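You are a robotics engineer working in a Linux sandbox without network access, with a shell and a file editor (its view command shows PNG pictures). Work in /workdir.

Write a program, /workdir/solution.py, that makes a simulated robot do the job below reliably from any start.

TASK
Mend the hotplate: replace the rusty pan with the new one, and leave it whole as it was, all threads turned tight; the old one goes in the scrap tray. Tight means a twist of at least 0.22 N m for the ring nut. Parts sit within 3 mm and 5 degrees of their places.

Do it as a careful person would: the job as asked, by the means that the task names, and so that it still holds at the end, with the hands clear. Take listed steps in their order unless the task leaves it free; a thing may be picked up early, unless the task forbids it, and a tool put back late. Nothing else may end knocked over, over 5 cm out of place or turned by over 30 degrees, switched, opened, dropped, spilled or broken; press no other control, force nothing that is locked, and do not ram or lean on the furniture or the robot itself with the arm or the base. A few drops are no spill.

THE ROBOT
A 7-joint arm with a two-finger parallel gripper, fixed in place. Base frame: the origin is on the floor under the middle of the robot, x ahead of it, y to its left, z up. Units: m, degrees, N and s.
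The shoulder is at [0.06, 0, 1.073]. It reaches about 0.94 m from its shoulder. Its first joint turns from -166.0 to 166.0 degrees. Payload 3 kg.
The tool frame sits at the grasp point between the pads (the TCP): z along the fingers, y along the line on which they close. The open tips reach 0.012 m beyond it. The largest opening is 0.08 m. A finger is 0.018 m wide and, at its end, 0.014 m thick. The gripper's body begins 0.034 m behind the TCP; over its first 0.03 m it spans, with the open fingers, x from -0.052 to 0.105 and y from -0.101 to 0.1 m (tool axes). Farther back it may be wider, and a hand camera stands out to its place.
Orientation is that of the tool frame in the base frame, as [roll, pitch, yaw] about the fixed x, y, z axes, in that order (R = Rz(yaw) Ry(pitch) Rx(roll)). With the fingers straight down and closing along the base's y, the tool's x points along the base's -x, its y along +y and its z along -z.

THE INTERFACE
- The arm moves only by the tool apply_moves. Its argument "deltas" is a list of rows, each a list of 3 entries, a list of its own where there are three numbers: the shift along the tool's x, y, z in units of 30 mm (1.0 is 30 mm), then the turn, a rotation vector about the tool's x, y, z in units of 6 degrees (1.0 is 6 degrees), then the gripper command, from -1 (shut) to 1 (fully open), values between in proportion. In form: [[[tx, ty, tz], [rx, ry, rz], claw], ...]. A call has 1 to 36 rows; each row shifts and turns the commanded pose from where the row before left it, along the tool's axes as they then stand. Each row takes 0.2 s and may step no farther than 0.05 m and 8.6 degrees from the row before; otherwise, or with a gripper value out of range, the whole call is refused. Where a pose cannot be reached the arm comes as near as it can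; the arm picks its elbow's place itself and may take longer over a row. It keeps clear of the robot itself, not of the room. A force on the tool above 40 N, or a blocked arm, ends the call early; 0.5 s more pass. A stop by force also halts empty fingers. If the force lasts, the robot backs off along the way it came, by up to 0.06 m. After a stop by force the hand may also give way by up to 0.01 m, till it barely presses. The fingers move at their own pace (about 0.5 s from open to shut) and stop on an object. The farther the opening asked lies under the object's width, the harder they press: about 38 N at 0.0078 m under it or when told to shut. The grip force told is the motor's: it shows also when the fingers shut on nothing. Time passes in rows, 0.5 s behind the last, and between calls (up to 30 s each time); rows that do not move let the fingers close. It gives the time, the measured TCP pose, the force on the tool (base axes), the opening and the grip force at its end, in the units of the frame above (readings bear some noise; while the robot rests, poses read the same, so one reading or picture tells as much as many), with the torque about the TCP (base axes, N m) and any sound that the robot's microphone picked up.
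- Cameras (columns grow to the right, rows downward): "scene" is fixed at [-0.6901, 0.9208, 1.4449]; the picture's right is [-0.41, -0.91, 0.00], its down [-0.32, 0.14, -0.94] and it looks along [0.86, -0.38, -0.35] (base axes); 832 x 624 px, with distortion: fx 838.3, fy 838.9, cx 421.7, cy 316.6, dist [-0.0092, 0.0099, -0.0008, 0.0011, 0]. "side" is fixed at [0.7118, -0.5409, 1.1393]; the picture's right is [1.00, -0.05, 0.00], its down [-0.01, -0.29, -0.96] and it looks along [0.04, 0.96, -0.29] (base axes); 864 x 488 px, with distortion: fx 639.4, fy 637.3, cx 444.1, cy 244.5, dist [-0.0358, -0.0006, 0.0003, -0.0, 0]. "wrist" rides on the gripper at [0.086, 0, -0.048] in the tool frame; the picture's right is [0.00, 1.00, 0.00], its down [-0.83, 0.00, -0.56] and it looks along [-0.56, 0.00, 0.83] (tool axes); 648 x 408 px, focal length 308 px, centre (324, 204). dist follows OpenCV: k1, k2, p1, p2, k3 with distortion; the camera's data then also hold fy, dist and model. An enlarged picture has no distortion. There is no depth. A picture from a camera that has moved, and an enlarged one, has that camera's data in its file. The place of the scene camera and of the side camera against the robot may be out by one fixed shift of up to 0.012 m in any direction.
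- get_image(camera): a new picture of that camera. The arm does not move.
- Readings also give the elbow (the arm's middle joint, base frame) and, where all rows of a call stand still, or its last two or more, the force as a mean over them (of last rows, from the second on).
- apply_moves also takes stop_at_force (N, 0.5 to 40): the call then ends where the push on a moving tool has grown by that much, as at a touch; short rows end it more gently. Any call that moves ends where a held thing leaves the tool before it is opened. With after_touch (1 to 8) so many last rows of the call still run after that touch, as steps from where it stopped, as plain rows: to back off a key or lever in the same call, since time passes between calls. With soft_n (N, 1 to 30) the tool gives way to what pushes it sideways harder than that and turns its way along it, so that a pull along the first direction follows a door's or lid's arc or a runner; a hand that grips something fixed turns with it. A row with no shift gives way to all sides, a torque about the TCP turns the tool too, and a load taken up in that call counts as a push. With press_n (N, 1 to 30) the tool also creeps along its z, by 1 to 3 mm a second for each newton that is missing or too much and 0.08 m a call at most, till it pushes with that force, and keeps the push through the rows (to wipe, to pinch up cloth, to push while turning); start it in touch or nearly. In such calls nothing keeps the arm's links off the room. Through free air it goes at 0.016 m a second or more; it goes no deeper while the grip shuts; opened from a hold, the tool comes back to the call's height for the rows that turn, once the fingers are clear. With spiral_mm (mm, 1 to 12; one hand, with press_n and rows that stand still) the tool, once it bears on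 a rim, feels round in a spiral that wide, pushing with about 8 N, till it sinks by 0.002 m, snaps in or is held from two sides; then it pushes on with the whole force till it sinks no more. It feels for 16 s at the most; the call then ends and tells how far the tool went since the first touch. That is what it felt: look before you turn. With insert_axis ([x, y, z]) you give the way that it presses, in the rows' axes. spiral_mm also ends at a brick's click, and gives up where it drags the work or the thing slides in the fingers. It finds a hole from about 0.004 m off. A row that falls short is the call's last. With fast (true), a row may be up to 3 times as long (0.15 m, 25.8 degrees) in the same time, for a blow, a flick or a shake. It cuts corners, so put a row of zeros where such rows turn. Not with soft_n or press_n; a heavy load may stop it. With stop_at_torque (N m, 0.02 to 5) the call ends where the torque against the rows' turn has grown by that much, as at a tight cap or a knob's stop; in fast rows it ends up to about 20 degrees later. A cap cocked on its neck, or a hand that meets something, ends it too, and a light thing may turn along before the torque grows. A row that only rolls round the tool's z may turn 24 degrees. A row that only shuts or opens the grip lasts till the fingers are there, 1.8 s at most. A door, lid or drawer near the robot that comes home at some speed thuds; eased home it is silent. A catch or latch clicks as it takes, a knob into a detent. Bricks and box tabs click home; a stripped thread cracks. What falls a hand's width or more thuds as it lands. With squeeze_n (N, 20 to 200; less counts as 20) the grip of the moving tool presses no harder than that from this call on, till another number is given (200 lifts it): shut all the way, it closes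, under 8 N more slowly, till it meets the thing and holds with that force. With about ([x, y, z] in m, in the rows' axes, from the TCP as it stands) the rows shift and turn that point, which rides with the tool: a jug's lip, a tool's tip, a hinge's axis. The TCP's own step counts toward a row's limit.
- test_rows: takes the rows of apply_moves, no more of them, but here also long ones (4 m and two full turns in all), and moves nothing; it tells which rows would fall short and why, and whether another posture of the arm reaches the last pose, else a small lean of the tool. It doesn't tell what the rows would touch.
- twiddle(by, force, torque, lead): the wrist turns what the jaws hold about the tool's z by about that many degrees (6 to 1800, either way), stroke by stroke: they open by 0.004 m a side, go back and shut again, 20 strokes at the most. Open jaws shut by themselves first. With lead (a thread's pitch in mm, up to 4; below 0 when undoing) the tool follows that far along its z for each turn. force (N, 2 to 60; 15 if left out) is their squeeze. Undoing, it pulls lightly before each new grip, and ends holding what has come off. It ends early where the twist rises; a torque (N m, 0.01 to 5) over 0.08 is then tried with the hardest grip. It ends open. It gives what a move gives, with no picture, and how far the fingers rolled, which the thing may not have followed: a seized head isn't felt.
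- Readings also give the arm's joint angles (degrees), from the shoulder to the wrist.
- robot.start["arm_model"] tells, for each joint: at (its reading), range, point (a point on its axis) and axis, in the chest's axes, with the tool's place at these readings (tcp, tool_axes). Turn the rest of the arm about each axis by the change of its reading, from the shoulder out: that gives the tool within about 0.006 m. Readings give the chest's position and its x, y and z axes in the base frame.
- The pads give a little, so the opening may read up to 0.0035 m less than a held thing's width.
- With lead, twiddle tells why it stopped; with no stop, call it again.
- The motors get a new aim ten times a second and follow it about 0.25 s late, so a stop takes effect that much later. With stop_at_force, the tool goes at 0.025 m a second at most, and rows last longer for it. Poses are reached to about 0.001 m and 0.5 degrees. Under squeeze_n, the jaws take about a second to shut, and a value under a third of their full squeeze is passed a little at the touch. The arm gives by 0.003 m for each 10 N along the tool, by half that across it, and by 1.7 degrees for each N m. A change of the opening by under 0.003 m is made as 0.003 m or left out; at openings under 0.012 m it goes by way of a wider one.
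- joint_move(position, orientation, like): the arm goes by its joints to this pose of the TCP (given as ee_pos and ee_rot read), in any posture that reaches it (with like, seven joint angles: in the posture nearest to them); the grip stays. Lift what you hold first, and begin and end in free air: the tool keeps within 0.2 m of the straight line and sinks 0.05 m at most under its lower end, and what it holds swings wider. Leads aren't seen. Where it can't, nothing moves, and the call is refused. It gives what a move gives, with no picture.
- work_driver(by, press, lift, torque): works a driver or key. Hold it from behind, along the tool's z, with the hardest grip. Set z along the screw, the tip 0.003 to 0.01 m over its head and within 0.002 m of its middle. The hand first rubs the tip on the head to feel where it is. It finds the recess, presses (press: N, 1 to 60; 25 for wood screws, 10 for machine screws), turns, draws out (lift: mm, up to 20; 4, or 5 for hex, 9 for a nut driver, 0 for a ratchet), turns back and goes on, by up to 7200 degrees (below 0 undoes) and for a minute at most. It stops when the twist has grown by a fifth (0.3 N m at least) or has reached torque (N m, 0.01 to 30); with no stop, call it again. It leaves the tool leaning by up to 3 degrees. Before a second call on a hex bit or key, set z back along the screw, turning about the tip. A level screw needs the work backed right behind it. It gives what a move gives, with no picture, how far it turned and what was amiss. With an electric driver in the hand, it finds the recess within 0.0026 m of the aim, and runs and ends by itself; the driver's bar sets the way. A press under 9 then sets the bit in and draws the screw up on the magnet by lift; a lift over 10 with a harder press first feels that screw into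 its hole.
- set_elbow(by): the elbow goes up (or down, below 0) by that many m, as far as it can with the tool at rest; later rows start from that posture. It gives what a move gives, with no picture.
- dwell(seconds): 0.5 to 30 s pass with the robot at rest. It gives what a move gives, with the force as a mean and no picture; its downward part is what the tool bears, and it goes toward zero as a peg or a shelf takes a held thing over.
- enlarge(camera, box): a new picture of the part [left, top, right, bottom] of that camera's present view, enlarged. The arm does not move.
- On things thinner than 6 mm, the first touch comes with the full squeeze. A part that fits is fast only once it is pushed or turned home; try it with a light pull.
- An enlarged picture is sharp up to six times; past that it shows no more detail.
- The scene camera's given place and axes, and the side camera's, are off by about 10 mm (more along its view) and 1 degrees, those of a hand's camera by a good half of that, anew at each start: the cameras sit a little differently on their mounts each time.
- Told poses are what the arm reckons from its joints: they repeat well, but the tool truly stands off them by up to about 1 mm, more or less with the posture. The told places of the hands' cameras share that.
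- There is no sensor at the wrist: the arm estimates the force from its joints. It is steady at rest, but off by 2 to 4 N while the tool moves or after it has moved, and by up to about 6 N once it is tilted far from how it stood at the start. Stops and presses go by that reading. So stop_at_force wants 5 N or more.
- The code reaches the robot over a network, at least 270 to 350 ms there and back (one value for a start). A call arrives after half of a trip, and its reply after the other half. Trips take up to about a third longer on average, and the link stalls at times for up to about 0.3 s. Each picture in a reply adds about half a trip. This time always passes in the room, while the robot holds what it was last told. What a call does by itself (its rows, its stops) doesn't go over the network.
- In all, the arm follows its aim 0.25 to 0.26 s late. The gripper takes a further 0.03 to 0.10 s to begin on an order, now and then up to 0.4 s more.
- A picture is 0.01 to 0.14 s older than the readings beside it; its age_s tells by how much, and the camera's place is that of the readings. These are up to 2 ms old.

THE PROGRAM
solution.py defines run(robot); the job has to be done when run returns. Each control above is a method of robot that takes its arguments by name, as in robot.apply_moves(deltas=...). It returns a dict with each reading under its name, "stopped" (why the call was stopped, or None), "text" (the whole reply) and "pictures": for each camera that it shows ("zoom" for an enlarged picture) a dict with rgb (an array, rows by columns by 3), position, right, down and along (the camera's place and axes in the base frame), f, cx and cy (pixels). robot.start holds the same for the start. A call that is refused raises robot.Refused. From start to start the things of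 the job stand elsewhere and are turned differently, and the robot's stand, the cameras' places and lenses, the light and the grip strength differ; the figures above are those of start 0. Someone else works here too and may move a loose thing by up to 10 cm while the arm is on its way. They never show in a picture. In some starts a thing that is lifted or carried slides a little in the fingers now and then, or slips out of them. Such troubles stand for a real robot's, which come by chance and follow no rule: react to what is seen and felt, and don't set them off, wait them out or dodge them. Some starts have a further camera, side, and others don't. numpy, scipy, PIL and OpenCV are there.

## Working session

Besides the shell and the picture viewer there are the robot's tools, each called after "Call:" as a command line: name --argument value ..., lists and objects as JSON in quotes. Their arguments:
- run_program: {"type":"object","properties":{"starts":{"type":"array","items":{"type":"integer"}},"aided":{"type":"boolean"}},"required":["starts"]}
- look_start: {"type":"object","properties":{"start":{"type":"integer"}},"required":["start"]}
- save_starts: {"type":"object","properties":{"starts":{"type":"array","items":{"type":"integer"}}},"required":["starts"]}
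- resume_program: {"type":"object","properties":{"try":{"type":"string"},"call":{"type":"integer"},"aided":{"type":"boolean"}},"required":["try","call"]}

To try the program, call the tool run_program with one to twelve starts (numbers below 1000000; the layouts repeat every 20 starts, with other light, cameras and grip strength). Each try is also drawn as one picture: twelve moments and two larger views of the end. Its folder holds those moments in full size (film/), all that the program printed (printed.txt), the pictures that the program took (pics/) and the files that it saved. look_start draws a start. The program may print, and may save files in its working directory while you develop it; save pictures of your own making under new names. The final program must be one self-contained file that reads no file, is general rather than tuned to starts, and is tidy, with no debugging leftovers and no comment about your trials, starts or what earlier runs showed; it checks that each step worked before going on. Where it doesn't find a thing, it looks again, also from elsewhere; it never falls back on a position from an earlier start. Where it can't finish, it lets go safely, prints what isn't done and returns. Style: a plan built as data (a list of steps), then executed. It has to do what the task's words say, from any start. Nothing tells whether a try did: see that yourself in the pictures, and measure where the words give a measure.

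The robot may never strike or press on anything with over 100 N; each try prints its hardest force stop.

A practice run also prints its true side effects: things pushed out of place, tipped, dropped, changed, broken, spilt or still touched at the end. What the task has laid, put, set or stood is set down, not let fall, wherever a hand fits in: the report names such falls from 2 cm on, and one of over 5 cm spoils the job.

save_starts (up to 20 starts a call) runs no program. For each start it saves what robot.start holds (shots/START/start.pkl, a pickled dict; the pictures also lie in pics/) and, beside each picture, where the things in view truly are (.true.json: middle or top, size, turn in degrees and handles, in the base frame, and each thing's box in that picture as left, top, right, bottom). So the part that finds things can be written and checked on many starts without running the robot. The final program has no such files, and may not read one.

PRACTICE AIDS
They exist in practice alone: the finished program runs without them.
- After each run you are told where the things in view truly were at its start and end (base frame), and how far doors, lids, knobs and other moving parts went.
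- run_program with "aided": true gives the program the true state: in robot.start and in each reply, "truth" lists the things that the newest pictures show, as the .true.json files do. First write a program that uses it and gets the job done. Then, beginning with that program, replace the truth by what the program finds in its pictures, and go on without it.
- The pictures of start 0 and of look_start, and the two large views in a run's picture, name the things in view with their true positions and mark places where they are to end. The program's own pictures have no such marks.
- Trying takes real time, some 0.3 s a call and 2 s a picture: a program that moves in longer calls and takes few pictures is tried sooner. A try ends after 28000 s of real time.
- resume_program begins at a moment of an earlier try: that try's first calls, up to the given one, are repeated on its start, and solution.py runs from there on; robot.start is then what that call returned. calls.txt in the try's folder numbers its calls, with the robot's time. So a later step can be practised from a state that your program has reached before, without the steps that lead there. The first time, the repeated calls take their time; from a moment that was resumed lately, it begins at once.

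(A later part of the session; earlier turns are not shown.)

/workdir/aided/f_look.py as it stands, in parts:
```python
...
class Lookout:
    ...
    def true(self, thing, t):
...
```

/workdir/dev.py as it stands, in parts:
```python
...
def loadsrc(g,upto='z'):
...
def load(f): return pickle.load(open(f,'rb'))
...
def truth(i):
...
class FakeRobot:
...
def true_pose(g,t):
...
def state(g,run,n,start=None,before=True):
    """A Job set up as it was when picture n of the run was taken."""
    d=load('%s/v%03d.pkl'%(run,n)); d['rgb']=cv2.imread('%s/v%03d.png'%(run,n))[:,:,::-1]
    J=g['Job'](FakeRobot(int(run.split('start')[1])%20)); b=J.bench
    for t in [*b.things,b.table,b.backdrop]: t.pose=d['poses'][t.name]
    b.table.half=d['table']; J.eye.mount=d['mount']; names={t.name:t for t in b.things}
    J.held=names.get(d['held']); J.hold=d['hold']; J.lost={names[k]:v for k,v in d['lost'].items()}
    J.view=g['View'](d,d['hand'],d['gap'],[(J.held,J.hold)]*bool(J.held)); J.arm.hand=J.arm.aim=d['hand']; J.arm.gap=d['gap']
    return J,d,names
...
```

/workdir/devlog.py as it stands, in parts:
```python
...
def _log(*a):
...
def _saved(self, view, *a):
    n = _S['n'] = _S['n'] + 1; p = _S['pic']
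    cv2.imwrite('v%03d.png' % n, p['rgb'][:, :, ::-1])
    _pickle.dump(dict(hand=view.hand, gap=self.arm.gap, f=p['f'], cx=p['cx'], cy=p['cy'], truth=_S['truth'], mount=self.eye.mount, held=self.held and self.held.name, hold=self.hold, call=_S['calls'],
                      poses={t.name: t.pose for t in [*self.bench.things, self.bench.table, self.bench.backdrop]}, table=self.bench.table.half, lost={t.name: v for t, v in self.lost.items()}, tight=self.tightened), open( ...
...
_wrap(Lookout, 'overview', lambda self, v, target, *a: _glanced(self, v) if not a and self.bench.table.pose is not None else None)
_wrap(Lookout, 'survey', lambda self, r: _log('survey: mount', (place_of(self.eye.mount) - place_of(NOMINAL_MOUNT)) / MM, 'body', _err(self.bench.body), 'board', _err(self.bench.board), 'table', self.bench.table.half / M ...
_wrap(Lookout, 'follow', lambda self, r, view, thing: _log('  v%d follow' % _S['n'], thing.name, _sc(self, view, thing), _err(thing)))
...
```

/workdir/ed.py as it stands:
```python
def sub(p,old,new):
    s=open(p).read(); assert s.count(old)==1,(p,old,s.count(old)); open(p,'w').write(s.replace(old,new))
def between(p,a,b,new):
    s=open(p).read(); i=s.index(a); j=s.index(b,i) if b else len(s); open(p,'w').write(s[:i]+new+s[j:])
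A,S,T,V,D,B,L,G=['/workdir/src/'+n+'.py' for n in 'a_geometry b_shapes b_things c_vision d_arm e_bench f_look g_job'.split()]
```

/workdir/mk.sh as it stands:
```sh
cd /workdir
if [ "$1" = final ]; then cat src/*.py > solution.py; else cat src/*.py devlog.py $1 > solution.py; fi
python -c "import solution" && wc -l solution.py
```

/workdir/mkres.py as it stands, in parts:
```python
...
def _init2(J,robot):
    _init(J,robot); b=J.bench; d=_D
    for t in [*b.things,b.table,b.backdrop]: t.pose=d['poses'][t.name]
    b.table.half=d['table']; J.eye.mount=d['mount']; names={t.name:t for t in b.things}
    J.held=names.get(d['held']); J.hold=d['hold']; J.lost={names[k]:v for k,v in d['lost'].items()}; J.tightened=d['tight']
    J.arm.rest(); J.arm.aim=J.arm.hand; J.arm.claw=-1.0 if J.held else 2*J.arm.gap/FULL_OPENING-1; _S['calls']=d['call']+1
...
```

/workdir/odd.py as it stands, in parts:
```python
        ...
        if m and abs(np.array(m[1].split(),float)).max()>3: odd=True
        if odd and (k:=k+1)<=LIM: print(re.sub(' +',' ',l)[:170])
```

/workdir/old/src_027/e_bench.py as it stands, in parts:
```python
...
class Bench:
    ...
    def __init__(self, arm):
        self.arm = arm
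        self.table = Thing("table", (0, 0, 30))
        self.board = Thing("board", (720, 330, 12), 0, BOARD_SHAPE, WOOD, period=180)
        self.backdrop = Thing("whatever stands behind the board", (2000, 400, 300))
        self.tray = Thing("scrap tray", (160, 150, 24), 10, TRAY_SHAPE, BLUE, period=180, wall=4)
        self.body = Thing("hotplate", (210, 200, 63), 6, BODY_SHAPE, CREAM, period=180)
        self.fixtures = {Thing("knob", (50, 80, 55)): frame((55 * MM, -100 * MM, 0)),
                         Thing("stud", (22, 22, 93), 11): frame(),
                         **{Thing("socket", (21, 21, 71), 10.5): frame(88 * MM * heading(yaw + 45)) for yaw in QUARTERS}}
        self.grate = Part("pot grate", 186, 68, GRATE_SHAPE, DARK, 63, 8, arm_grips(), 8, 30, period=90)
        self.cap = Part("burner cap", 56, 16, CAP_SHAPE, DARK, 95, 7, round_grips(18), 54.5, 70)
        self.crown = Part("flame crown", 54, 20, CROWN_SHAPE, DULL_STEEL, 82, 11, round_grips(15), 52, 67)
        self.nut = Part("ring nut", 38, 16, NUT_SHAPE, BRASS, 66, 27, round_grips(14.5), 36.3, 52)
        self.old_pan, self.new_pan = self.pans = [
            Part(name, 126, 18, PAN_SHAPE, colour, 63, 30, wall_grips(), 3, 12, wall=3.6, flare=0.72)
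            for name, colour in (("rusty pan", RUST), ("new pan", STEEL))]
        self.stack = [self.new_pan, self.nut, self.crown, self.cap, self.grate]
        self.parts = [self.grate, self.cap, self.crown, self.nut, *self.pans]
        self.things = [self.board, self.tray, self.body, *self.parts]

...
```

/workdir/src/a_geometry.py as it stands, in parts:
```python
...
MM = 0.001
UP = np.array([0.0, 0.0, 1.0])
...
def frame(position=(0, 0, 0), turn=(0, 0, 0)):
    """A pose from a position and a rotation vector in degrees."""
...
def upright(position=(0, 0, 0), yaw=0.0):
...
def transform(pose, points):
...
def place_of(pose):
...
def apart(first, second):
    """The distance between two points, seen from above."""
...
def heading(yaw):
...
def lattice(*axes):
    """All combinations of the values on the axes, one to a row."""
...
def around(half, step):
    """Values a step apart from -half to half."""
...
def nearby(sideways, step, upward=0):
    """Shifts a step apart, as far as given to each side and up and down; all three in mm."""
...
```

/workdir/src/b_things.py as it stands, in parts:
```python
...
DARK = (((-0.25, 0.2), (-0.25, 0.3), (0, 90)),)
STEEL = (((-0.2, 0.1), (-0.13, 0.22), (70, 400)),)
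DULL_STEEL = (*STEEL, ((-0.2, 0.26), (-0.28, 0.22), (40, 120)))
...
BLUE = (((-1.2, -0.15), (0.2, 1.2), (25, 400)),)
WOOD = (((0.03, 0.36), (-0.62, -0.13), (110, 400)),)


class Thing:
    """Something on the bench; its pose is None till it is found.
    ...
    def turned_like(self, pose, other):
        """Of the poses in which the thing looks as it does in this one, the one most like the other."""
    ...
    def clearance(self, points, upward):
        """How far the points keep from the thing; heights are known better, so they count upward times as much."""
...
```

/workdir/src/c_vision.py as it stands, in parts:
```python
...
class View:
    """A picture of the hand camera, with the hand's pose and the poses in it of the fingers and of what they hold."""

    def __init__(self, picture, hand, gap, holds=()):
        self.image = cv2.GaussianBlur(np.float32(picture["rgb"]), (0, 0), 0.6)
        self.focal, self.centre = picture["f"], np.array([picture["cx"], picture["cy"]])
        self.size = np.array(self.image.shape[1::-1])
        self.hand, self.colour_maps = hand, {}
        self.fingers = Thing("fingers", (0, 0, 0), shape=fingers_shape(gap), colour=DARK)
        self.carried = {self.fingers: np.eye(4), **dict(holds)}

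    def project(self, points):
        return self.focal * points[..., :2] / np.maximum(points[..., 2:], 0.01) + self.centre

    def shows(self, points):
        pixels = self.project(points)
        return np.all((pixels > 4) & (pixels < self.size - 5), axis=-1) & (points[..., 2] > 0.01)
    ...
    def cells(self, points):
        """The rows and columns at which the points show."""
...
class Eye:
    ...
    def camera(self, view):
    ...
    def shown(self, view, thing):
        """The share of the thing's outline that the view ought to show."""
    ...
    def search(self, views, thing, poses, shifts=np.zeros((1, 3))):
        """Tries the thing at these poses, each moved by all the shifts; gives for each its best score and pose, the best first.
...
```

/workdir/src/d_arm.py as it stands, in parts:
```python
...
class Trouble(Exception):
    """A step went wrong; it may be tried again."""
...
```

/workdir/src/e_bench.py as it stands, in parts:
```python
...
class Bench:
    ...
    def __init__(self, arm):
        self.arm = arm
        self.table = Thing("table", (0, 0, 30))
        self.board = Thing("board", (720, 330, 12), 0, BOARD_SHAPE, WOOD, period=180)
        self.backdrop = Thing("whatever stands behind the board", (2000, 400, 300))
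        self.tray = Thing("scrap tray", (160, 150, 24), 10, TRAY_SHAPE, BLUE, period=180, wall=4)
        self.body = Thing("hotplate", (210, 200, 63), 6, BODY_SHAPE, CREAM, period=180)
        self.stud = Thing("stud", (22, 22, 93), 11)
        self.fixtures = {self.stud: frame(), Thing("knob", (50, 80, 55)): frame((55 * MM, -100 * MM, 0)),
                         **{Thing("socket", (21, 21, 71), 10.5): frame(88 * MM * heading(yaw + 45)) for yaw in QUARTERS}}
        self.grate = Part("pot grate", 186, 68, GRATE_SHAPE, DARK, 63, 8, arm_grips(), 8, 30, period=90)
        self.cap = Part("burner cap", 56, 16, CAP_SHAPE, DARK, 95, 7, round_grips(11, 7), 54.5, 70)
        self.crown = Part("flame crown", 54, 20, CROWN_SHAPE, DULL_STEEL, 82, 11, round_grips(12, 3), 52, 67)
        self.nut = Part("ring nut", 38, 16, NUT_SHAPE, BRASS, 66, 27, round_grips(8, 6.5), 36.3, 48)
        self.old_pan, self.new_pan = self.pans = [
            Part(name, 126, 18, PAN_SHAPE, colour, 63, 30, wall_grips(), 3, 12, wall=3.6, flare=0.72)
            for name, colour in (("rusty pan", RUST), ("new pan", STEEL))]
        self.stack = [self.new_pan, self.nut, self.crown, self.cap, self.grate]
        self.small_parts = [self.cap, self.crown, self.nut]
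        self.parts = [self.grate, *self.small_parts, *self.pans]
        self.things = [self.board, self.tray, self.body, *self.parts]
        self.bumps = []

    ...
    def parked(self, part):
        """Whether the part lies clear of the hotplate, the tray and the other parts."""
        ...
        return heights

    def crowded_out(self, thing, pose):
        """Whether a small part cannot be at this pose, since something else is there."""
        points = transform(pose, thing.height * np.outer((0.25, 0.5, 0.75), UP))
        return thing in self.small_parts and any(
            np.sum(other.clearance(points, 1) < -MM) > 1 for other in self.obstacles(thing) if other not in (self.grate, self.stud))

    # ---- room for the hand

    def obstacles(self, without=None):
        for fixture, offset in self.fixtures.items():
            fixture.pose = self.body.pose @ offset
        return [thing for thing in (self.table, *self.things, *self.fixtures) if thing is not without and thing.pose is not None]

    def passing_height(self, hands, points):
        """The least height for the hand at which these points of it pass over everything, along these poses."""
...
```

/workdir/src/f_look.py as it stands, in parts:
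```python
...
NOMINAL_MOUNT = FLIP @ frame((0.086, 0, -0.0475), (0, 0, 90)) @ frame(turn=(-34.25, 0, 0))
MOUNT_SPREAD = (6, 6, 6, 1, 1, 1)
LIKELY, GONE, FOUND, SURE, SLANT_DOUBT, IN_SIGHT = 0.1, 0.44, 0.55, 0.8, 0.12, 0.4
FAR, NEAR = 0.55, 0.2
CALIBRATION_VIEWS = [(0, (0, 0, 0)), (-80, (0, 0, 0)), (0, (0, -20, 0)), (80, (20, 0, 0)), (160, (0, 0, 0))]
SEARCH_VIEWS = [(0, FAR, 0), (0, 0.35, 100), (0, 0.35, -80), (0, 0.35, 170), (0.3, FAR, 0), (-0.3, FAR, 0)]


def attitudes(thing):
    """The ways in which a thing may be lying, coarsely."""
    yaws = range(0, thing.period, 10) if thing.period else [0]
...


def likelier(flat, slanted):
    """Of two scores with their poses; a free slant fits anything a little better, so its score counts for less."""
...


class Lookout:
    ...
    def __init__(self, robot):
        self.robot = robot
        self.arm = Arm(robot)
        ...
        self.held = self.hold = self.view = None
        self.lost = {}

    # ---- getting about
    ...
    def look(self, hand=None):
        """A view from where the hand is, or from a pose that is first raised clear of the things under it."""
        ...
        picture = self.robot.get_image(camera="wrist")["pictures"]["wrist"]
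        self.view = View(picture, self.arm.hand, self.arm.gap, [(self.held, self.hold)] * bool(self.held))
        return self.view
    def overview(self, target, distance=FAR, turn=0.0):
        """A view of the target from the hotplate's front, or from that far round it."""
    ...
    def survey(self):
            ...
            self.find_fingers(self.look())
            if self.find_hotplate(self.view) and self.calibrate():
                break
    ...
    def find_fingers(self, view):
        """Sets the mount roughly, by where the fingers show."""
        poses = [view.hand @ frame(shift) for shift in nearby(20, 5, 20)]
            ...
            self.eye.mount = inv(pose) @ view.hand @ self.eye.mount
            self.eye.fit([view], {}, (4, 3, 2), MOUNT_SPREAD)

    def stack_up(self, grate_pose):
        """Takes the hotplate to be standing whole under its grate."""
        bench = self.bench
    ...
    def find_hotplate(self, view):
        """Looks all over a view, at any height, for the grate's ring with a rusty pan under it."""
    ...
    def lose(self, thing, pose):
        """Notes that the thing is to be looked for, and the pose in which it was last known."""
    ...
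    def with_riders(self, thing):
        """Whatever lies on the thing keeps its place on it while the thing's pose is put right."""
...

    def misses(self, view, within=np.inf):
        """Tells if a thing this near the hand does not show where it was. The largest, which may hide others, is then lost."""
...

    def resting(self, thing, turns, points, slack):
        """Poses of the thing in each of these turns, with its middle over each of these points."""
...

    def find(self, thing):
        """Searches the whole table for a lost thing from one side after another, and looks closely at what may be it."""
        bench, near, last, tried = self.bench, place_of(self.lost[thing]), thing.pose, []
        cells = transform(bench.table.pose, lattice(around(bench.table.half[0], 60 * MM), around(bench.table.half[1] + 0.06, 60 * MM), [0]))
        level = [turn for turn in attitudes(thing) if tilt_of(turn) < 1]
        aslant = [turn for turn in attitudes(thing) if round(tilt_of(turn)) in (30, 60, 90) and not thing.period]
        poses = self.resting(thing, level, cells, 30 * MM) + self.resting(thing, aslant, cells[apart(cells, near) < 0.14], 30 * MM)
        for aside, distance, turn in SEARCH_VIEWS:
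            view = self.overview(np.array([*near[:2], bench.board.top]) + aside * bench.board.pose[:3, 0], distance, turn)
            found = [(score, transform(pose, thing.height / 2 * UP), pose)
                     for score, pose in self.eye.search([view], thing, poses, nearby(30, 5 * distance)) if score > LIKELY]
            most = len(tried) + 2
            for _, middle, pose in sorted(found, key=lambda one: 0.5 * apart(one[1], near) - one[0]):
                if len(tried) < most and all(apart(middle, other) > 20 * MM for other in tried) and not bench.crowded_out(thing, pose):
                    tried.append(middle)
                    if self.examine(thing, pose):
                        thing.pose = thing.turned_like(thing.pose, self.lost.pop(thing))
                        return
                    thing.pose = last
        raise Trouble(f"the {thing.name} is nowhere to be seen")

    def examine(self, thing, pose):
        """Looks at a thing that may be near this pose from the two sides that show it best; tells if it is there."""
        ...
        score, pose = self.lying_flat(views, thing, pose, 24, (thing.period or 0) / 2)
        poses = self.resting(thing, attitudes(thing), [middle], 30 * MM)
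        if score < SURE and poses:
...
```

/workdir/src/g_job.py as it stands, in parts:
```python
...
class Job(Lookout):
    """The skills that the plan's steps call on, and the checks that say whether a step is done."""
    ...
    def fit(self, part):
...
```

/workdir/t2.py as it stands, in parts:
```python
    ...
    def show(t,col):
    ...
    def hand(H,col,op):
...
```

View /tmp/a.png

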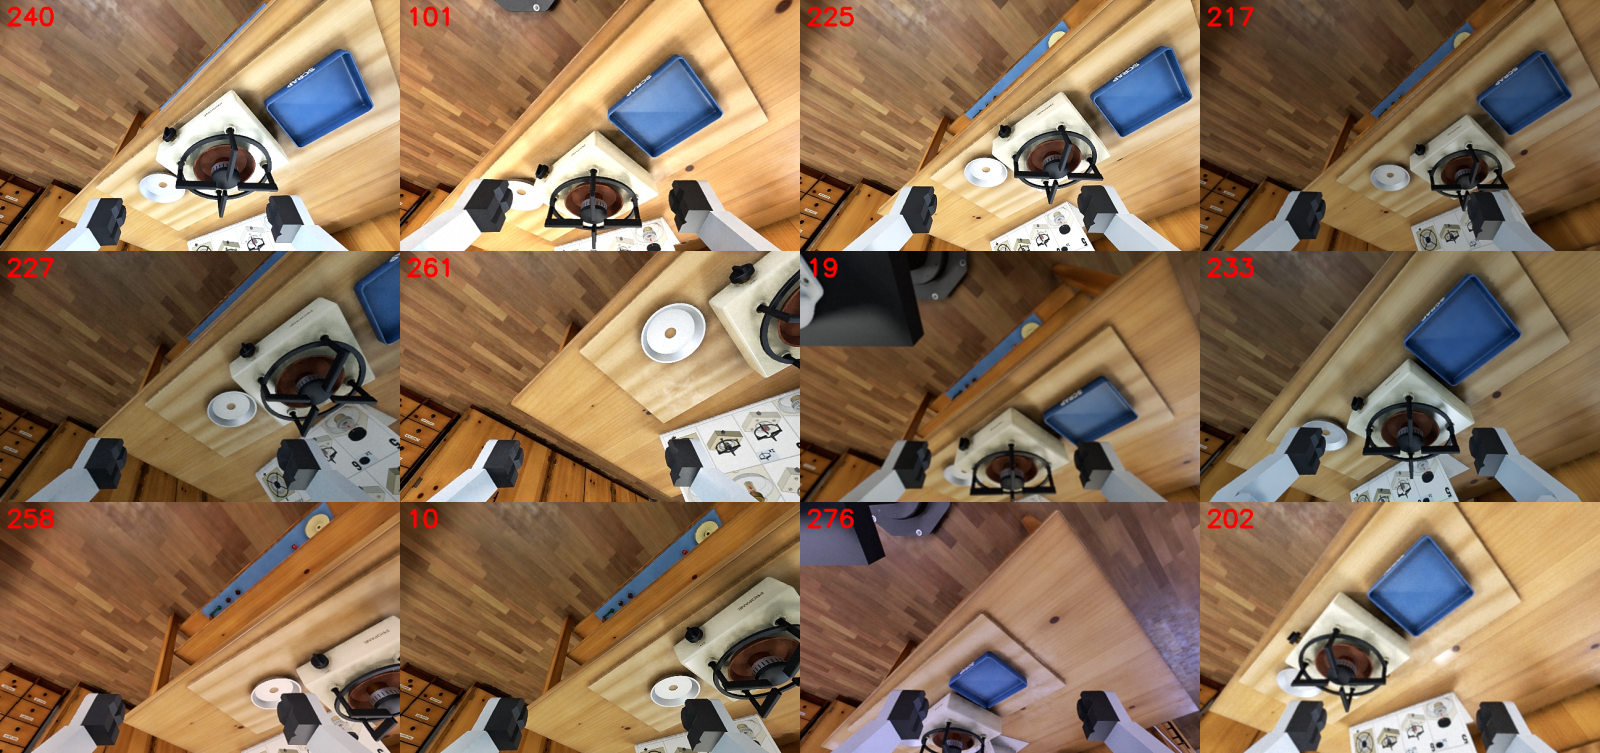

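```bash
cd /workdir; export OMP_NUM_THREADS=1 OPENBLAS_NUM_THREADS=1; cat > t17.py <<'E'
from dev import *
loadsrc(globals())
import os,json
R=[];S=[]
for s in sorted(int(x) for x in os.listdir('shots')):
    J=Job(FakeRobot(s)); p=J.robot.start['pictures']['wrist']; v=View(p,J.arm.hand,J.arm.gap)
    m0=J.eye.mount
    poses = [v.hand @ frame(shift) for shift in nearby(20, 5, 20)]
    score, pose = J.eye.search([v], v.fingers, poses, nearby(2.4, 0.8, 2.4))[0]
    J.find_fingers(v)
    def col(pts,cam):
        q=transform(inv(cam),pts); ok=v.shows(q)
        if ok.sum()<5: return [np.nan]*3
        c=np.median(v.image[v.cells(q[ok])],axis=0); l=np.log(c+10); return [l[0]-l[1],l[2]-l[1],c[1]]
    fin=np.concatenate([MM*lattice([-8.8],side*(40+np.array([11,12,13])),np.arange(-6,8.,2)) for side in(-1,1)])
    fin2=np.concatenate([MM*lattice([-8.8],side*(40+np.array([14,16,18])),np.arange(14,22.,2)) for side in(-1,1)])
    l=np.log(v.image+10); med=[np.median(l[...,0]-l[...,1]),np.median(l[...,2]-l[...,1]),np.median(v.image[...,1])]
    tj=json.load(open('shots/%d/pics/000_wrist.true.json'%s)); tj=tj if isinstance(tj,list) else tj['things']
    T={t['name']:t for t in truth(s%20).values()}
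    body=true_pose(globals(),T['hotplate']); cam=v.hand@J.eye.mount
    bp=transform(body,MM*lattice(np.arange(-30,20,5.),np.arange(-92,-82,3.),[63]))
    wp=transform(body,MM*np.concatenate([lattice(np.arange(-100,100,10.),[-115,-120],[0]),lattice([-250,-240,-230],np.arange(-100,-50,10),[0])]))
    R.append([s,score,*col(fin,inv(inv(J.eye.mount))),*col(fin2,J.eye.mount),*med,*col(bp,cam),*col(wp,cam)])
R=np.array(R); pickle.dump(R,open('/tmp/R.pkl','wb'))
E
time python t17.py; cat > t18.py <<'E'
import pickle,numpy as np
np.set_printoptions(precision=2,suppress=True,linewidth=200)
R=pickle.load(open('/tmp/R.pkl','rb')); print('finger score low',R[np.argsort(R[:,1])[:8],:2].T)
names='fin fin2 med body wood'.split(); G={n:R[:,2+3*i:5+3*i].copy() for i,n in enumerate(names)}
for n in names: G[n][:,2]=np.log(G[n][:,2]+10); print(n,'median',np.nanmedian(G[n],0),'std',np.nanstd(G[n],0),'range',np.nanmin(G[n],0),np.nanmax(G[n],0))
for ref in ('fin','fin2','med'):
    for n in ('body','wood'):
        d=G[n]-G[ref]; d-=np.nanmedian(d,0); print(n,'-',ref,'std',np.nanstd(d,0),'range',np.nanmin(d,0),np.nanmax(d,0))
for s in (276,258,233,227,240,217): print(s,R[R[:,0]==s,2:])
E
python t18.py
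```

```text
finger score low [[238.     3.   228.   278.     4.   235.   245.   258.  ]
 [  0.87   0.87   0.88   0.9    0.91   0.91   0.91   0.91]]
fin median [-0.03  0.04  5.26] std [0.03 0.03 0.11] range [-0.1  -0.04  5.04] [0.05 0.19 5.56]
fin2 median [-0.04  0.05  5.24] std [0.03 0.03 0.11] range [-0.1  -0.01  5.  ] [0.04 0.2  5.52]
med median [ 0.24 -0.34  4.68] std [0.04 0.05 0.15] range [ 0.14 -0.44  4.37] [ 0.35 -0.13  5.13]
body median [ 0.01 -0.1   5.26] std [0.03 0.05 0.16] range [-0.1  -0.19  4.2 ] [0.1  0.15 5.58]
wood median [ 0.2  -0.34  4.83] std [0.07 0.08 0.15] range [-0.27 -0.52  4.51] [0.33 0.15 5.24]
body - fin std [0.02 0.04 0.15] range [-0.13 -0.08 -1.01] [0.04 0.27 0.26]
wood - fin std [0.07 0.07 0.12] range [-0.54 -0.16 -0.35] [0.11 0.34 0.26]
body - fin2 std [0.02 0.05 0.16] range [-0.13 -0.07 -1.01] [0.04 0.28 0.21]
wood - fin2 std [0.08 0.07 0.11] range [-0.55 -0.16 -0.31] [0.08 0.34 0.19]
body - med std [0.03 0.04 0.17] range [-0.12 -0.05 -1.01] [0.05 0.25 0.34]
wood - med std [0.07 0.07 0.13] range [-0.49 -0.18 -0.3 ] [0.13 0.28 0.28]
276 [[  0.03   0.19 157.43   0.03   0.2  154.97   0.25  -0.13  93.49   0.06   0.09 165.53  -0.27   0.15  93.16]]
258 [[  0.04   0.01 193.1    0.04   0.01 188.39   0.35  -0.41  97.3    0.1   -0.13 182.51   0.27  -0.36 130.16]]
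233 [[ -0.1    0.07 161.16  -0.1    0.09 159.16   0.14  -0.26  93.95  -0.06  -0.05 163.91   0.11  -0.22 105.76]]
227 [[ -0.08   0.07 148.16  -0.09   0.07 142.73   0.2   -0.33  70.71  -0.02  -0.11 146.47   0.16  -0.32  98.49]]
240 [[ -0.06   0.07 237.29  -0.06   0.06 238.91   0.19  -0.27 133.92  -0.01  -0.05 244.32   0.24  -0.4  138.7 ]]
217 [[ -0.06   0.05 145.91  -0.07   0.06 148.73   0.25  -0.38  68.78  -0.    -0.07 160.27   0.2   -0.35  85.4 ]]
real	3m24.396s
user	3m22.358s
sys	0m0.974s
```

```bash
cd /workdir; export OMP_NUM_THREADS=1 OPENBLAS_NUM_THREADS=1; python - <<'E'
from ed import *
sub(V,'''    """A picture of the hand camera, with the hand's pose and the poses in it of the fingers and of what they hold."""

    def __init__(self, picture, hand, gap, holds=()):
        self.image = cv2.GaussianBlur(np.float32(picture["rgb"]), (0, 0), 0.6)
''','''    """A picture of the hand camera, with the hand's pose and the poses in it of the fingers and of what they hold.

    The gains, one for each of red, green and blue, make up for the light and for the camera's colour cast.
    """

    def __init__(self, picture, hand, gap, holds=(), gains=1.0):
        self.image = cv2.GaussianBlur(np.float32(picture["rgb"] * gains), (0, 0), 0.6)
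''')
sub(L,"self.arm.gap, [(self.held, self.hold)] * bool(self.held))","self.arm.gap, [(self.held, self.hold)] * bool(self.held), self.gains)")
sub(L,"        self.lost = {}\n","        self.gains, self.lost = np.ones(3), {}\n")
sub(L,'''        """Sets the mount roughly, by where the fingers show."""''','''        """Sets the mount roughly by where the fingers show, and the gains by their white backs."""''')
sub(L,'''            self.eye.fit([view], {}, (4, 3, 2), MOUNT_SPREAD)
''','''            self.eye.fit([view], {}, (4, 3, 2), MOUNT_SPREAD)
            backs = transform(inv(self.eye.mount), finger_backs(self.arm.gap))
            self.gains = self.gains * FINGER_WHITE / np.median(view.image[view.cells(backs)], axis=0)
''')
sub(L,"if self.find_hotplate(self.view) and","if self.find_hotplate(self.look()) and")
s=open(S).read()+'''

def finger_backs(gap):
    """Points on the fingers' white backs, on the side toward the camera."""
    return MM * lattice([-8.8], np.outer((-1, 1), gap / MM / 2 + np.array([14, 16, 18])).ravel(), (14, 16, 18, 20))
'''; open(S,'w').write(s)
sub(T,'''STEEL = (((-0.2, 0.1)''','''DARK_ON_WOOD = (*DARK, ((-0.25, 0.36), (-0.5, 0.3), (0, 65)))
STEEL = (((-0.2, 0.1)''')
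sub(T,'''WOOD = (((0.03, 0.36), (-0.62, -0.13), (110, 400)),)
''','''WOOD = (((0.03, 0.36), (-0.62, -0.13), (110, 400)),)
FINGER_WHITE = np.array([175, 182, 191])
''')
sub(B,'GRATE_SHAPE, DARK,','GRATE_SHAPE, DARK_ON_WOOD,')
between(B,'    def crowded_out','    # ---- room for the hand','''    def crowded_out(self, thing, pose):
        """Whether the thing cannot be at this pose, since something solid of its size or more is there."""
        points = transform(pose, thing.height * np.outer((0.25, 0.5, 0.75), UP))
        return any(np.sum(other.clearance(points, 1) < -MM) > 1
                   for other in self.obstacles(thing) if other is not self.grate and other.half[0] > 0.8 * thing.half[0])

''')
sub(B,'''        self.small_parts = [self.cap, self.crown, self.nut]
        self.parts = [self.grate, *self.small_parts, *self.pans]
''','''        self.parts = [self.grate, self.cap, self.crown, self.nut, *self.pans]
''')
sub(B,'''        self.stud = Thing("stud", (22, 22, 93), 11)
        self.fixtures = {self.stud: frame(), Thing("knob", (50, 80, 55)): frame((55 * MM, -100 * MM, 0)),
''','''        self.fixtures = {Thing("knob", (50, 80, 55)): frame((55 * MM, -100 * MM, 0)),
                         Thing("stud", (22, 22, 93), 11): frame(),
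''')
between(L,'    def find(self, thing):','    def examine','''    def find(self, thing):
        """Searches the table for a lost thing from one side after another, and looks closely at what may be it."""
        bench, near, last, tried = self.bench, place_of(self.lost[thing]), thing.pose, []
        cells = transform(bench.table.pose, lattice(around(bench.table.half[0], 60 * MM), around(bench.table.half[1] + 0.06, 60 * MM), [0]))
        level = self.resting(thing, attitudes(thing, (0,)), cells, 30 * MM)
        aslant = level if thing.period else self.resting(thing, attitudes(thing, (30, 60, 90)), cells[apart(cells, near) < 0.14], 30 * MM)
        for aside, distance, turn in SEARCH_VIEWS:
            view = self.overview(np.array([*near[:2], bench.board.top]) + aside * bench.board.pose[:3, 0], distance, turn)
            for poses in (level, aslant):
                for score, pose in self.eye.search([view], thing, poses, nearby(30, 5 * distance)):
                    middle = transform(pose, thing.height / 2 * UP)
                    if score > LIKELY and all(apart(middle, other) > 20 * MM for other in tried) and not bench.crowded_out(thing, pose):
                        tried.append(middle)
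                        if self.examine(thing, pose):
                            thing.pose = thing.turned_like(thing.pose, self.lost.pop(thing))
                            return
                        thing.pose = last
                        break
        raise Trouble(f"the {thing.name} is nowhere to be seen")

''')
between(L,'def attitudes','def likelier','''def attitudes(thing, tilts):
    """The ways in which a thing may be lying at these tilts, coarsely."""
    yaws = range(0, thing.period, 10) if thing.period else [0]
    return [frame(turn=tilt * heading(way)) @ upright(yaw=yaw)
            for tilt in tilts for way in range(0, 360, {0: 360, 180: 360, 15: 45}.get(tilt, 30)) for yaw in yaws]


''')
sub(L,"poses = self.resting(thing, attitudes(thing), [middle], 30 * MM)","poses = self.resting(thing, attitudes(thing, TILTS if isinstance(thing, Part) else (0,)), [middle], 30 * MM)")
sub(L,"FAR, NEAR = 0.55, 0.2\n","FAR, NEAR = 0.55, 0.2\nTILTS = (0, 15, 30, 45, 60, 90, 180)\n")
between(L,'    def misses(self','    def resting','''    def misses(self, view, things):
        """Tells if one of the things does not show where it was. The largest, which may hide others, is then lost."""
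        eye = self.eye
        missing = [thing for thing in things if eye.shown(view, thing) > 0.6 and eye.search([view], thing, [thing.pose], nearby(6, 1.5))[0][0] < GONE]
        if missing:
            thing = max(missing, key=lambda thing: thing.half[0])
            self.lose(thing, thing.pose)
        return bool(missing)

    def mind_neighbours(self):
        """Makes sure that the loose things round the hand are where they were."""
        loose = [thing for thing in (self.bench.tray, *self.bench.parts) if self.bench.parked(thing)]
        if self.misses(self.view, [thing for thing in loose if apart(thing.middle, place_of(self.arm.hand)) < 0.2]):
            raise Trouble("something near the hand has been moved")

    def glance(self):
        """Finds what is lost, and looks over the bench for anything else that is not where it was."""
        unchecked = [thing for thing in self.bench.things[1:] if thing is not self.held]
        while True:
            for thing in list(self.lost):
                with self.with_riders(thing):
                    self.find(thing)
                unchecked.remove(thing)
            if not self.misses(self.overview(self.bench.body.middle), unchecked):
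                return

''')
sub('/workdir/devlog.py',"mount=self.eye.mount, held","mount=self.eye.mount, gains=self.gains, held")
sub('/workdir/devlog.py',"_log('survey: mount',","_log('survey: gains', self.gains * 100, 'mount',")
sub('/workdir/dev.py',"[(J.held,J.hold)]*bool(J.held))","[(J.held,J.hold)]*bool(J.held),d.get('gains',1.0)); J.gains=d.get('gains',np.ones(3))")
sub('/workdir/mkres.py',"J.eye.mount=d['mount'];","J.eye.mount=d['mount']; J.gains=d.get('gains',np.ones(3));")
E
grep -n 'def parked' -A5 src/e_bench.py; cat > t19.py <<'E'
from dev import *
loadsrc(globals())
np.set_printoptions(precision=2,suppress=True,linewidth=200)
for run in sorted(glob.glob('runs/033*')):
    J,d,N=state(globals(),run,1); J.eye.mount=NOMINAL_MOUNT; J.find_fingers(J.view); print(run,J.gains)
E
python t19.py
```

```text
94:    def parked(self, part):
95-        """Whether the part lies clear of the hotplate, the tray and the other parts."""
96-        return part.pose is not None and all(
97-            thing.outside(part.middle) > part.half[0] - 4 * MM for thing in self.things[1:] if thing is not part and thing.pose is not None)
98-
99-    def scrapped(self, part):
runs/033_start100 [0.86 0.86 0.88]
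runs/033_start101 [0.74 0.76 0.78]
runs/033_start102 [1.02 0.99 0.99]
runs/033_start103 [0.81 0.83 0.85]
runs/033_start104 [1.07 1.03 1.03]
runs/033_start105 [0.84 0.85 0.86]
runs/033_start107 [1.03 1.01 0.99]
runs/033_start109 [0.82 0.84 0.85]
runs/033_start110 [0.8  0.83 0.87]
runs/033_start111 [0.87 0.88 0.89]
runs/033_start114 [1.13 1.11 1.1 ]
runs/033_start115 [1.09 1.06 1.03]
```

```bash
cd /workdir; sed -i 's/FINGER_WHITE = np.array(\[175, 182, 191\])/FINGER_WHITE = np.array([190, 197, 205])/' src/b_things.py; ./mk.sh; sed -i "s/if odd and (k:=k+1)<=LIM/if re.search(r'examine (scrap tray|new pan) True flat 0.[89]|let go, off .*[0-9]{3}|END',l): odd=False\n        if odd and (k:=k+1)<=LIM/" odd.py
```

```text
1519 solution.py
```

Call:
run_program --starts '[276,240,202,217,227,258,233,261]' --aided true

```text
start 276: the program ran to its end; ended at 924 s after 400 calls; force stops 1, the hardest at 40 N; side effects: none; picture: runs/038_start276/film.png
truly, at the start (base frame, m): hotplate middle [0.66, 0.322, 0.793], turned -43.0 degrees; new pan middle [0.782, 0.133, 0.756], turned -57.0 degrees; flame crown middle [0.661, 0.322, 0.839], turned -43.0 degrees; burner cap middle [0.661, 0.322, 0.85], turned -43.0 degrees; pot grate middle [0.661, 0.322, 0.844], turned -43.0 degrees; ring nut middle [0.661, 0.322, 0.821], turned -43.0 degrees; rusty pan middle [0.661, 0.322, 0.819], turned -43.0 degrees; scrap tray top [0.472, 0.428, 0.751], turned -46.0 degrees; scrap tray middle [0.472, 0.428, 0.759], turned -46.0 degrees
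truly, at the end (base frame, m): hotplate middle [0.659, 0.321, 0.793], turned -42.0 degrees; new pan middle [0.66, 0.322, 0.819], turned -13.0 degrees; flame crown middle [0.66, 0.322, 0.839], turned -37.0 degrees; burner cap middle [0.66, 0.322, 0.85], turned -37.0 degrees; pot grate middle [0.661, 0.322, 0.844], turned -43.0 degrees; ring nut middle [0.66, 0.322, 0.821], turned -19.0 degrees; rusty pan middle [0.472, 0.427, 0.76], turned 4.0 degrees; scrap tray top [0.472, 0.428, 0.751], turned -46.0 degrees
Trouble: the arm was stopped on its way.
The hotplate is mended.

start 240: the program ran to its end; ended at 7687 s after 2814 calls; force stops 0; side effects: hob crown on the floor; picture: runs/038_start240/film.png
truly, at the start (base frame, m): hotplate middle [0.669, 0.31, 0.793], turned -49.0 degrees; new pan middle [0.817, 0.157, 0.756], turned -93.0 degrees; flame crown middle [0.67, 0.311, 0.839], turned -49.0 degrees; burner cap middle [0.67, 0.311, 0.85], turned -49.0 degrees; pot grate middle [0.67, 0.311, 0.844], turned -49.0 degrees; ring nut middle [0.67, 0.311, 0.821], turned -49.0 degrees; rusty pan middle [0.67, 0.311, 0.819], turned -49.0 degrees; scrap tray top [0.562, 0.497, 0.751], turned -48.0 degrees; scrap tray middle [0.562, 0.497, 0.759], turned -48.0 degrees; maple pastry board middle [0.716, 0.34, 0.741], turned -48.0 degrees
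truly, at the end (base frame, m): hotplate middle [0.666, 0.304, 0.793], turned -48.0 degrees; new pan middle [0.667, 0.305, 0.819], turned 163.0 degrees; flame crown middle [1.244, -2.103, 0.027], turned 113.0 degrees; burner cap middle [0.43, 0.586, 0.75], turned -67.0 degrees; pot grate middle [0.387, 0.723, 0.769], turned 60.0 degrees; ring nut middle [0.667, 0.305, 0.821], turned -27.0 degrees; rusty pan middle [0.565, 0.498, 0.76], turned 14.0 degrees; scrap tray top [0.562, 0.499, 0.751], turned -49.0 degrees; scrap tray middle [0.562, 0.499, 0.759], turned -49.0 degrees
Trouble: the arm was stopped on its way.
Trouble: the flame crown is nowhere to be seen.
Trouble: the flame crown is nowhere to be seen.
Trouble: the flame crown is nowhere to be seen.
Trouble: the flame crown is nowhere to be seen.
Trouble: something near the hand has been moved.
Trouble: the arm was stopped on its way.
Trouble: the flame crown is nowhere to be seen.
Trouble: the flame crown is nowhere to be seen.
Trouble: the flame crown is nowhere to be seen.
Trouble: something near the hand has been moved.
Trouble: the flame crown is nowhere to be seen.
Trouble: the flame crown is nowhere to be seen.
Trouble: the flame crown is nowhere to be seen.
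Trouble: the flame crown is nowhere to be seen.
Trouble: the flame crown is nowhere to be seen.
Trouble: the flame crown is nowhere to be seen.
Trouble: the flame crown is nowhere to be seen.
Trouble: the flame crown is nowhere to be seen.
Trouble: the flame crown is nowhere to be seen.
Trouble: the flame crown is nowhere to be seen.
Trouble: the flame crown is nowhere to be seen.
Trouble: the flame crown is nowhere to be seen.
Trouble: the flame crown is nowhere to be seen.
Trouble: the flame crown is nowhere to be seen.
Trouble: the flame crown is nowhere to be seen.
Trouble: something near the hand has been moved.
Trouble: the flame crown is not where it should be.
Trouble: the flame crown is nowhere to be seen.
Trouble: the flame crown is nowhere to be seen.
Not done: fit the flame crown; fit the burner cap; fit the pot grate.

start 202: the program ran to its end; ended at 903 s after 399 calls; force stops 0; side effects: none; picture: runs/038_start202/film.png
truly, at the start (base frame, m): hotplate middle [0.569, 0.302, 0.793], turned -43.0 degrees; new pan middle [0.706, 0.136, 0.756], turned -43.0 degrees; flame crown middle [0.57, 0.303, 0.839], turned -43.0 degrees; burner cap middle [0.57, 0.303, 0.85], turned -43.0 degrees; pot grate middle [0.57, 0.303, 0.844], turned -43.0 degrees; ring nut middle [0.57, 0.303, 0.821], turned -43.0 degrees; rusty pan middle [0.57, 0.303, 0.819], turned -43.0 degrees; scrap tray top [0.427, 0.464, 0.751], turned -46.0 degrees; scrap tray middle [0.427, 0.464, 0.759], turned -46.0 degrees; maple pastry board middle [0.587, 0.313, 0.741], turned -46.0 degrees
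truly, at the end (base frame, m): hotplate middle [0.567, 0.302, 0.793], turned -43.0 degrees; new pan middle [0.568, 0.303, 0.819], turned -138.0 degrees; flame crown middle [0.567, 0.302, 0.839], turned -46.0 degrees; burner cap middle [0.567, 0.302, 0.85], turned -43.0 degrees; pot grate middle [0.568, 0.302, 0.844], turned -43.0 degrees; ring nut middle [0.568, 0.302, 0.821], turned -18.0 degrees; rusty pan middle [0.426, 0.464, 0.76], turned 11.0 degrees; scrap tray top [0.427, 0.464, 0.751], turned -46.0 degrees
Trouble: the flame crown did not come up with the fingers.
The hotplate is mended.

start 217: the program ran to its end; ended at 959 s after 412 calls; force stops 0; side effects: none; picture: runs/038_start217/film.png
truly, at the start (base frame, m): hotplate middle [0.695, 0.394, 0.793], turned -44.0 degrees; new pan middle [0.79, 0.192, 0.756], turned -77.0 degrees; flame crown middle [0.696, 0.395, 0.839], turned -44.0 degrees; burner cap middle [0.696, 0.395, 0.85], turned -44.0 degrees; pot grate middle [0.696, 0.395, 0.844], turned -44.0 degrees; ring nut middle [0.696, 0.395, 0.821], turned -44.0 degrees; rusty pan middle [0.696, 0.395, 0.819], turned -44.0 degrees; scrap tray top [0.506, 0.515, 0.751], turned -43.0 degrees
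truly, at the end (base frame, m): hotplate middle [0.695, 0.394, 0.793], turned -44.0 degrees; new pan middle [0.696, 0.394, 0.819], turned -97.0 degrees; flame crown middle [0.696, 0.394, 0.839], turned -44.0 degrees; burner cap middle [0.696, 0.394, 0.85], turned -44.0 degrees; pot grate middle [0.695, 0.395, 0.844], turned -44.0 degrees; ring nut middle [0.696, 0.395, 0.821], turned -21.0 degrees; rusty pan middle [0.505, 0.516, 0.76], turned 7.0 degrees; scrap tray top [0.506, 0.515, 0.751], turned -43.0 degrees
Trouble: the arm was stopped on its way.
The hotplate is mended.

start 227: the program ran to its end; ended at 941 s after 432 calls; force stops 0; side effects: none; picture: runs/038_start227/film.png
truly, at the start (base frame, m): hotplate middle [0.608, 0.281, 0.793], turned -46.0 degrees; new pan middle [0.74, 0.157, 0.756], turned -46.0 degrees; flame crown middle [0.608, 0.282, 0.839], turned -46.0 degrees; burner cap middle [0.608, 0.282, 0.85], turned -46.0 degrees; pot grate middle [0.608, 0.282, 0.844], turned -46.0 degrees; ring nut middle [0.608, 0.282, 0.821], turned -46.0 degrees; rusty pan middle [0.608, 0.282, 0.819], turned -46.0 degrees; scrap tray top [0.447, 0.451, 0.751], turned -46.0 degrees; maple pastry board middle [0.608, 0.3, 0.741], turned -46.0 degrees
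truly, at the end (base frame, m): hotplate middle [0.605, 0.281, 0.793], turned -46.0 degrees; new pan middle [0.606, 0.283, 0.819], turned -31.0 degrees; flame crown middle [0.606, 0.283, 0.839], turned -47.0 degrees; burner cap middle [0.605, 0.283, 0.85], turned -31.0 degrees; pot grate middle [0.605, 0.282, 0.844], turned -46.0 degrees; ring nut middle [0.606, 0.282, 0.821], turned -25.0 degrees; rusty pan middle [0.448, 0.452, 0.76], turned 18.0 degrees; scrap tray top [0.447, 0.451, 0.751], turned -46.0 degrees
Trouble: the new pan does not go down into its place.
Trouble: the arm was stopped on its way.
Trouble: the arm was stopped on its way.
The hotplate is mended.

start 258: the program ran to its end; ended at 875 s after 386 calls; force stops 0; side effects: none; picture: runs/038_start258/film.png
truly, at the start (base frame, m): hotplate middle [0.652, 0.402, 0.793], turned -45.0 degrees; new pan middle [0.743, 0.229, 0.756], turned -48.0 degrees; flame crown middle [0.653, 0.403, 0.839], turned -45.0 degrees; burner cap middle [0.653, 0.403, 0.85], turned -45.0 degrees; pot grate middle [0.653, 0.403, 0.844], turned -45.0 degrees; ring nut middle [0.653, 0.403, 0.821], turned -45.0 degrees; rusty pan middle [0.653, 0.403, 0.819], turned -45.0 degrees; scrap tray top [0.459, 0.532, 0.751], turned -48.0 degrees
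truly, at the end (base frame, m): hotplate middle [0.651, 0.402, 0.793], turned -45.0 degrees; new pan middle [0.651, 0.403, 0.819], turned -24.0 degrees; flame crown middle [0.651, 0.403, 0.839], turned -45.0 degrees; burner cap middle [0.651, 0.404, 0.85], turned -44.0 degrees; pot grate middle [0.652, 0.403, 0.844], turned -45.0 degrees; ring nut middle [0.651, 0.403, 0.821], turned 159.0 degrees; rusty pan middle [0.457, 0.531, 0.76], turned 4.0 degrees; scrap tray top [0.457, 0.531, 0.751], turned -47.0 degrees
The hotplate is mended.

start 233: the program ran to its end; ended at 1026 s after 444 calls; force stops 0; side effects: none; picture: runs/038_start233/film.png
truly, at the start (base frame, m): hotplate middle [0.625, 0.425, 0.793], turned -43.0 degrees; new pan middle [0.72, 0.198, 0.756], turned 140.0 degrees; flame crown middle [0.626, 0.426, 0.839], turned -43.0 degrees; burner cap middle [0.626, 0.426, 0.85], turned -43.0 degrees; pot grate middle [0.626, 0.426, 0.844], turned -43.0 degrees; ring nut middle [0.626, 0.426, 0.821], turned -43.0 degrees; rusty pan middle [0.626, 0.426, 0.819], turned -43.0 degrees; scrap tray top [0.438, 0.519, 0.751], turned -43.0 degrees; scrap tray middle [0.438, 0.519, 0.759], turned -43.0 degrees; maple pastry board middle [0.606, 0.376, 0.741], turned -43.0 degrees
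truly, at the end (base frame, m): hotplate middle [0.623, 0.426, 0.793], turned -43.0 degrees; new pan middle [0.624, 0.427, 0.819], turned -130.0 degrees; flame crown middle [0.624, 0.427, 0.839], turned -43.0 degrees; burner cap middle [0.624, 0.426, 0.85], turned 4.0 degrees; pot grate middle [0.623, 0.427, 0.844], turned -43.0 degrees; ring nut middle [0.624, 0.426, 0.821], turned -21.0 degrees; rusty pan middle [0.437, 0.518, 0.76], turned -83.0 degrees; scrap tray top [0.437, 0.519, 0.751], turned -43.0 degrees
Trouble: the arm was stopped on its way.
Trouble: the arm was stopped on its way.
Trouble: the flame crown is not where it should be.
The hotplate is mended.

start 261: the program ran to its end; ended at 860 s after 376 calls; force stops 0; side effects: none; picture: runs/038_start261/film.png
truly, at the start (base frame, m): hotplate middle [0.536, 0.332, 0.793], turned -45.0 degrees; new pan middle [0.604, 0.136, 0.756], turned 141.0 degrees; flame crown middle [0.537, 0.333, 0.839], turned -45.0 degrees; burner cap middle [0.537, 0.333, 0.85], turned -45.0 degrees; pot grate middle [0.537, 0.333, 0.844], turned -45.0 degrees; ring nut middle [0.537, 0.333, 0.821], turned -45.0 degrees; rusty pan middle [0.537, 0.333, 0.819], turned -45.0 degrees; scrap tray top [0.352, 0.464, 0.751], turned -45.0 degrees
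truly, at the end (base frame, m): hotplate middle [0.534, 0.332, 0.793], turned -45.0 degrees; new pan middle [0.535, 0.333, 0.819], turned -157.0 degrees; flame crown middle [0.534, 0.333, 0.839], turned -42.0 degrees; burner cap middle [0.535, 0.333, 0.85], turned -45.0 degrees; pot grate middle [0.535, 0.333, 0.844], turned -45.0 degrees; ring nut middle [0.535, 0.333, 0.821], turned -23.0 degrees; rusty pan middle [0.351, 0.464, 0.76], turned 0.0 degrees; scrap tray top [0.351, 0.464, 0.751], turned -45.0 degrees
The hotplate is mended.
```

```bash
cd /workdir; grep -h survey runs/034*/log.txt | sed 's/  */ /g' | cut -c1-230; LIM=10 python odd.py 034 | cut -c1-150
```

```text
grep: runs/034*/log.txt: No such file or directory
```

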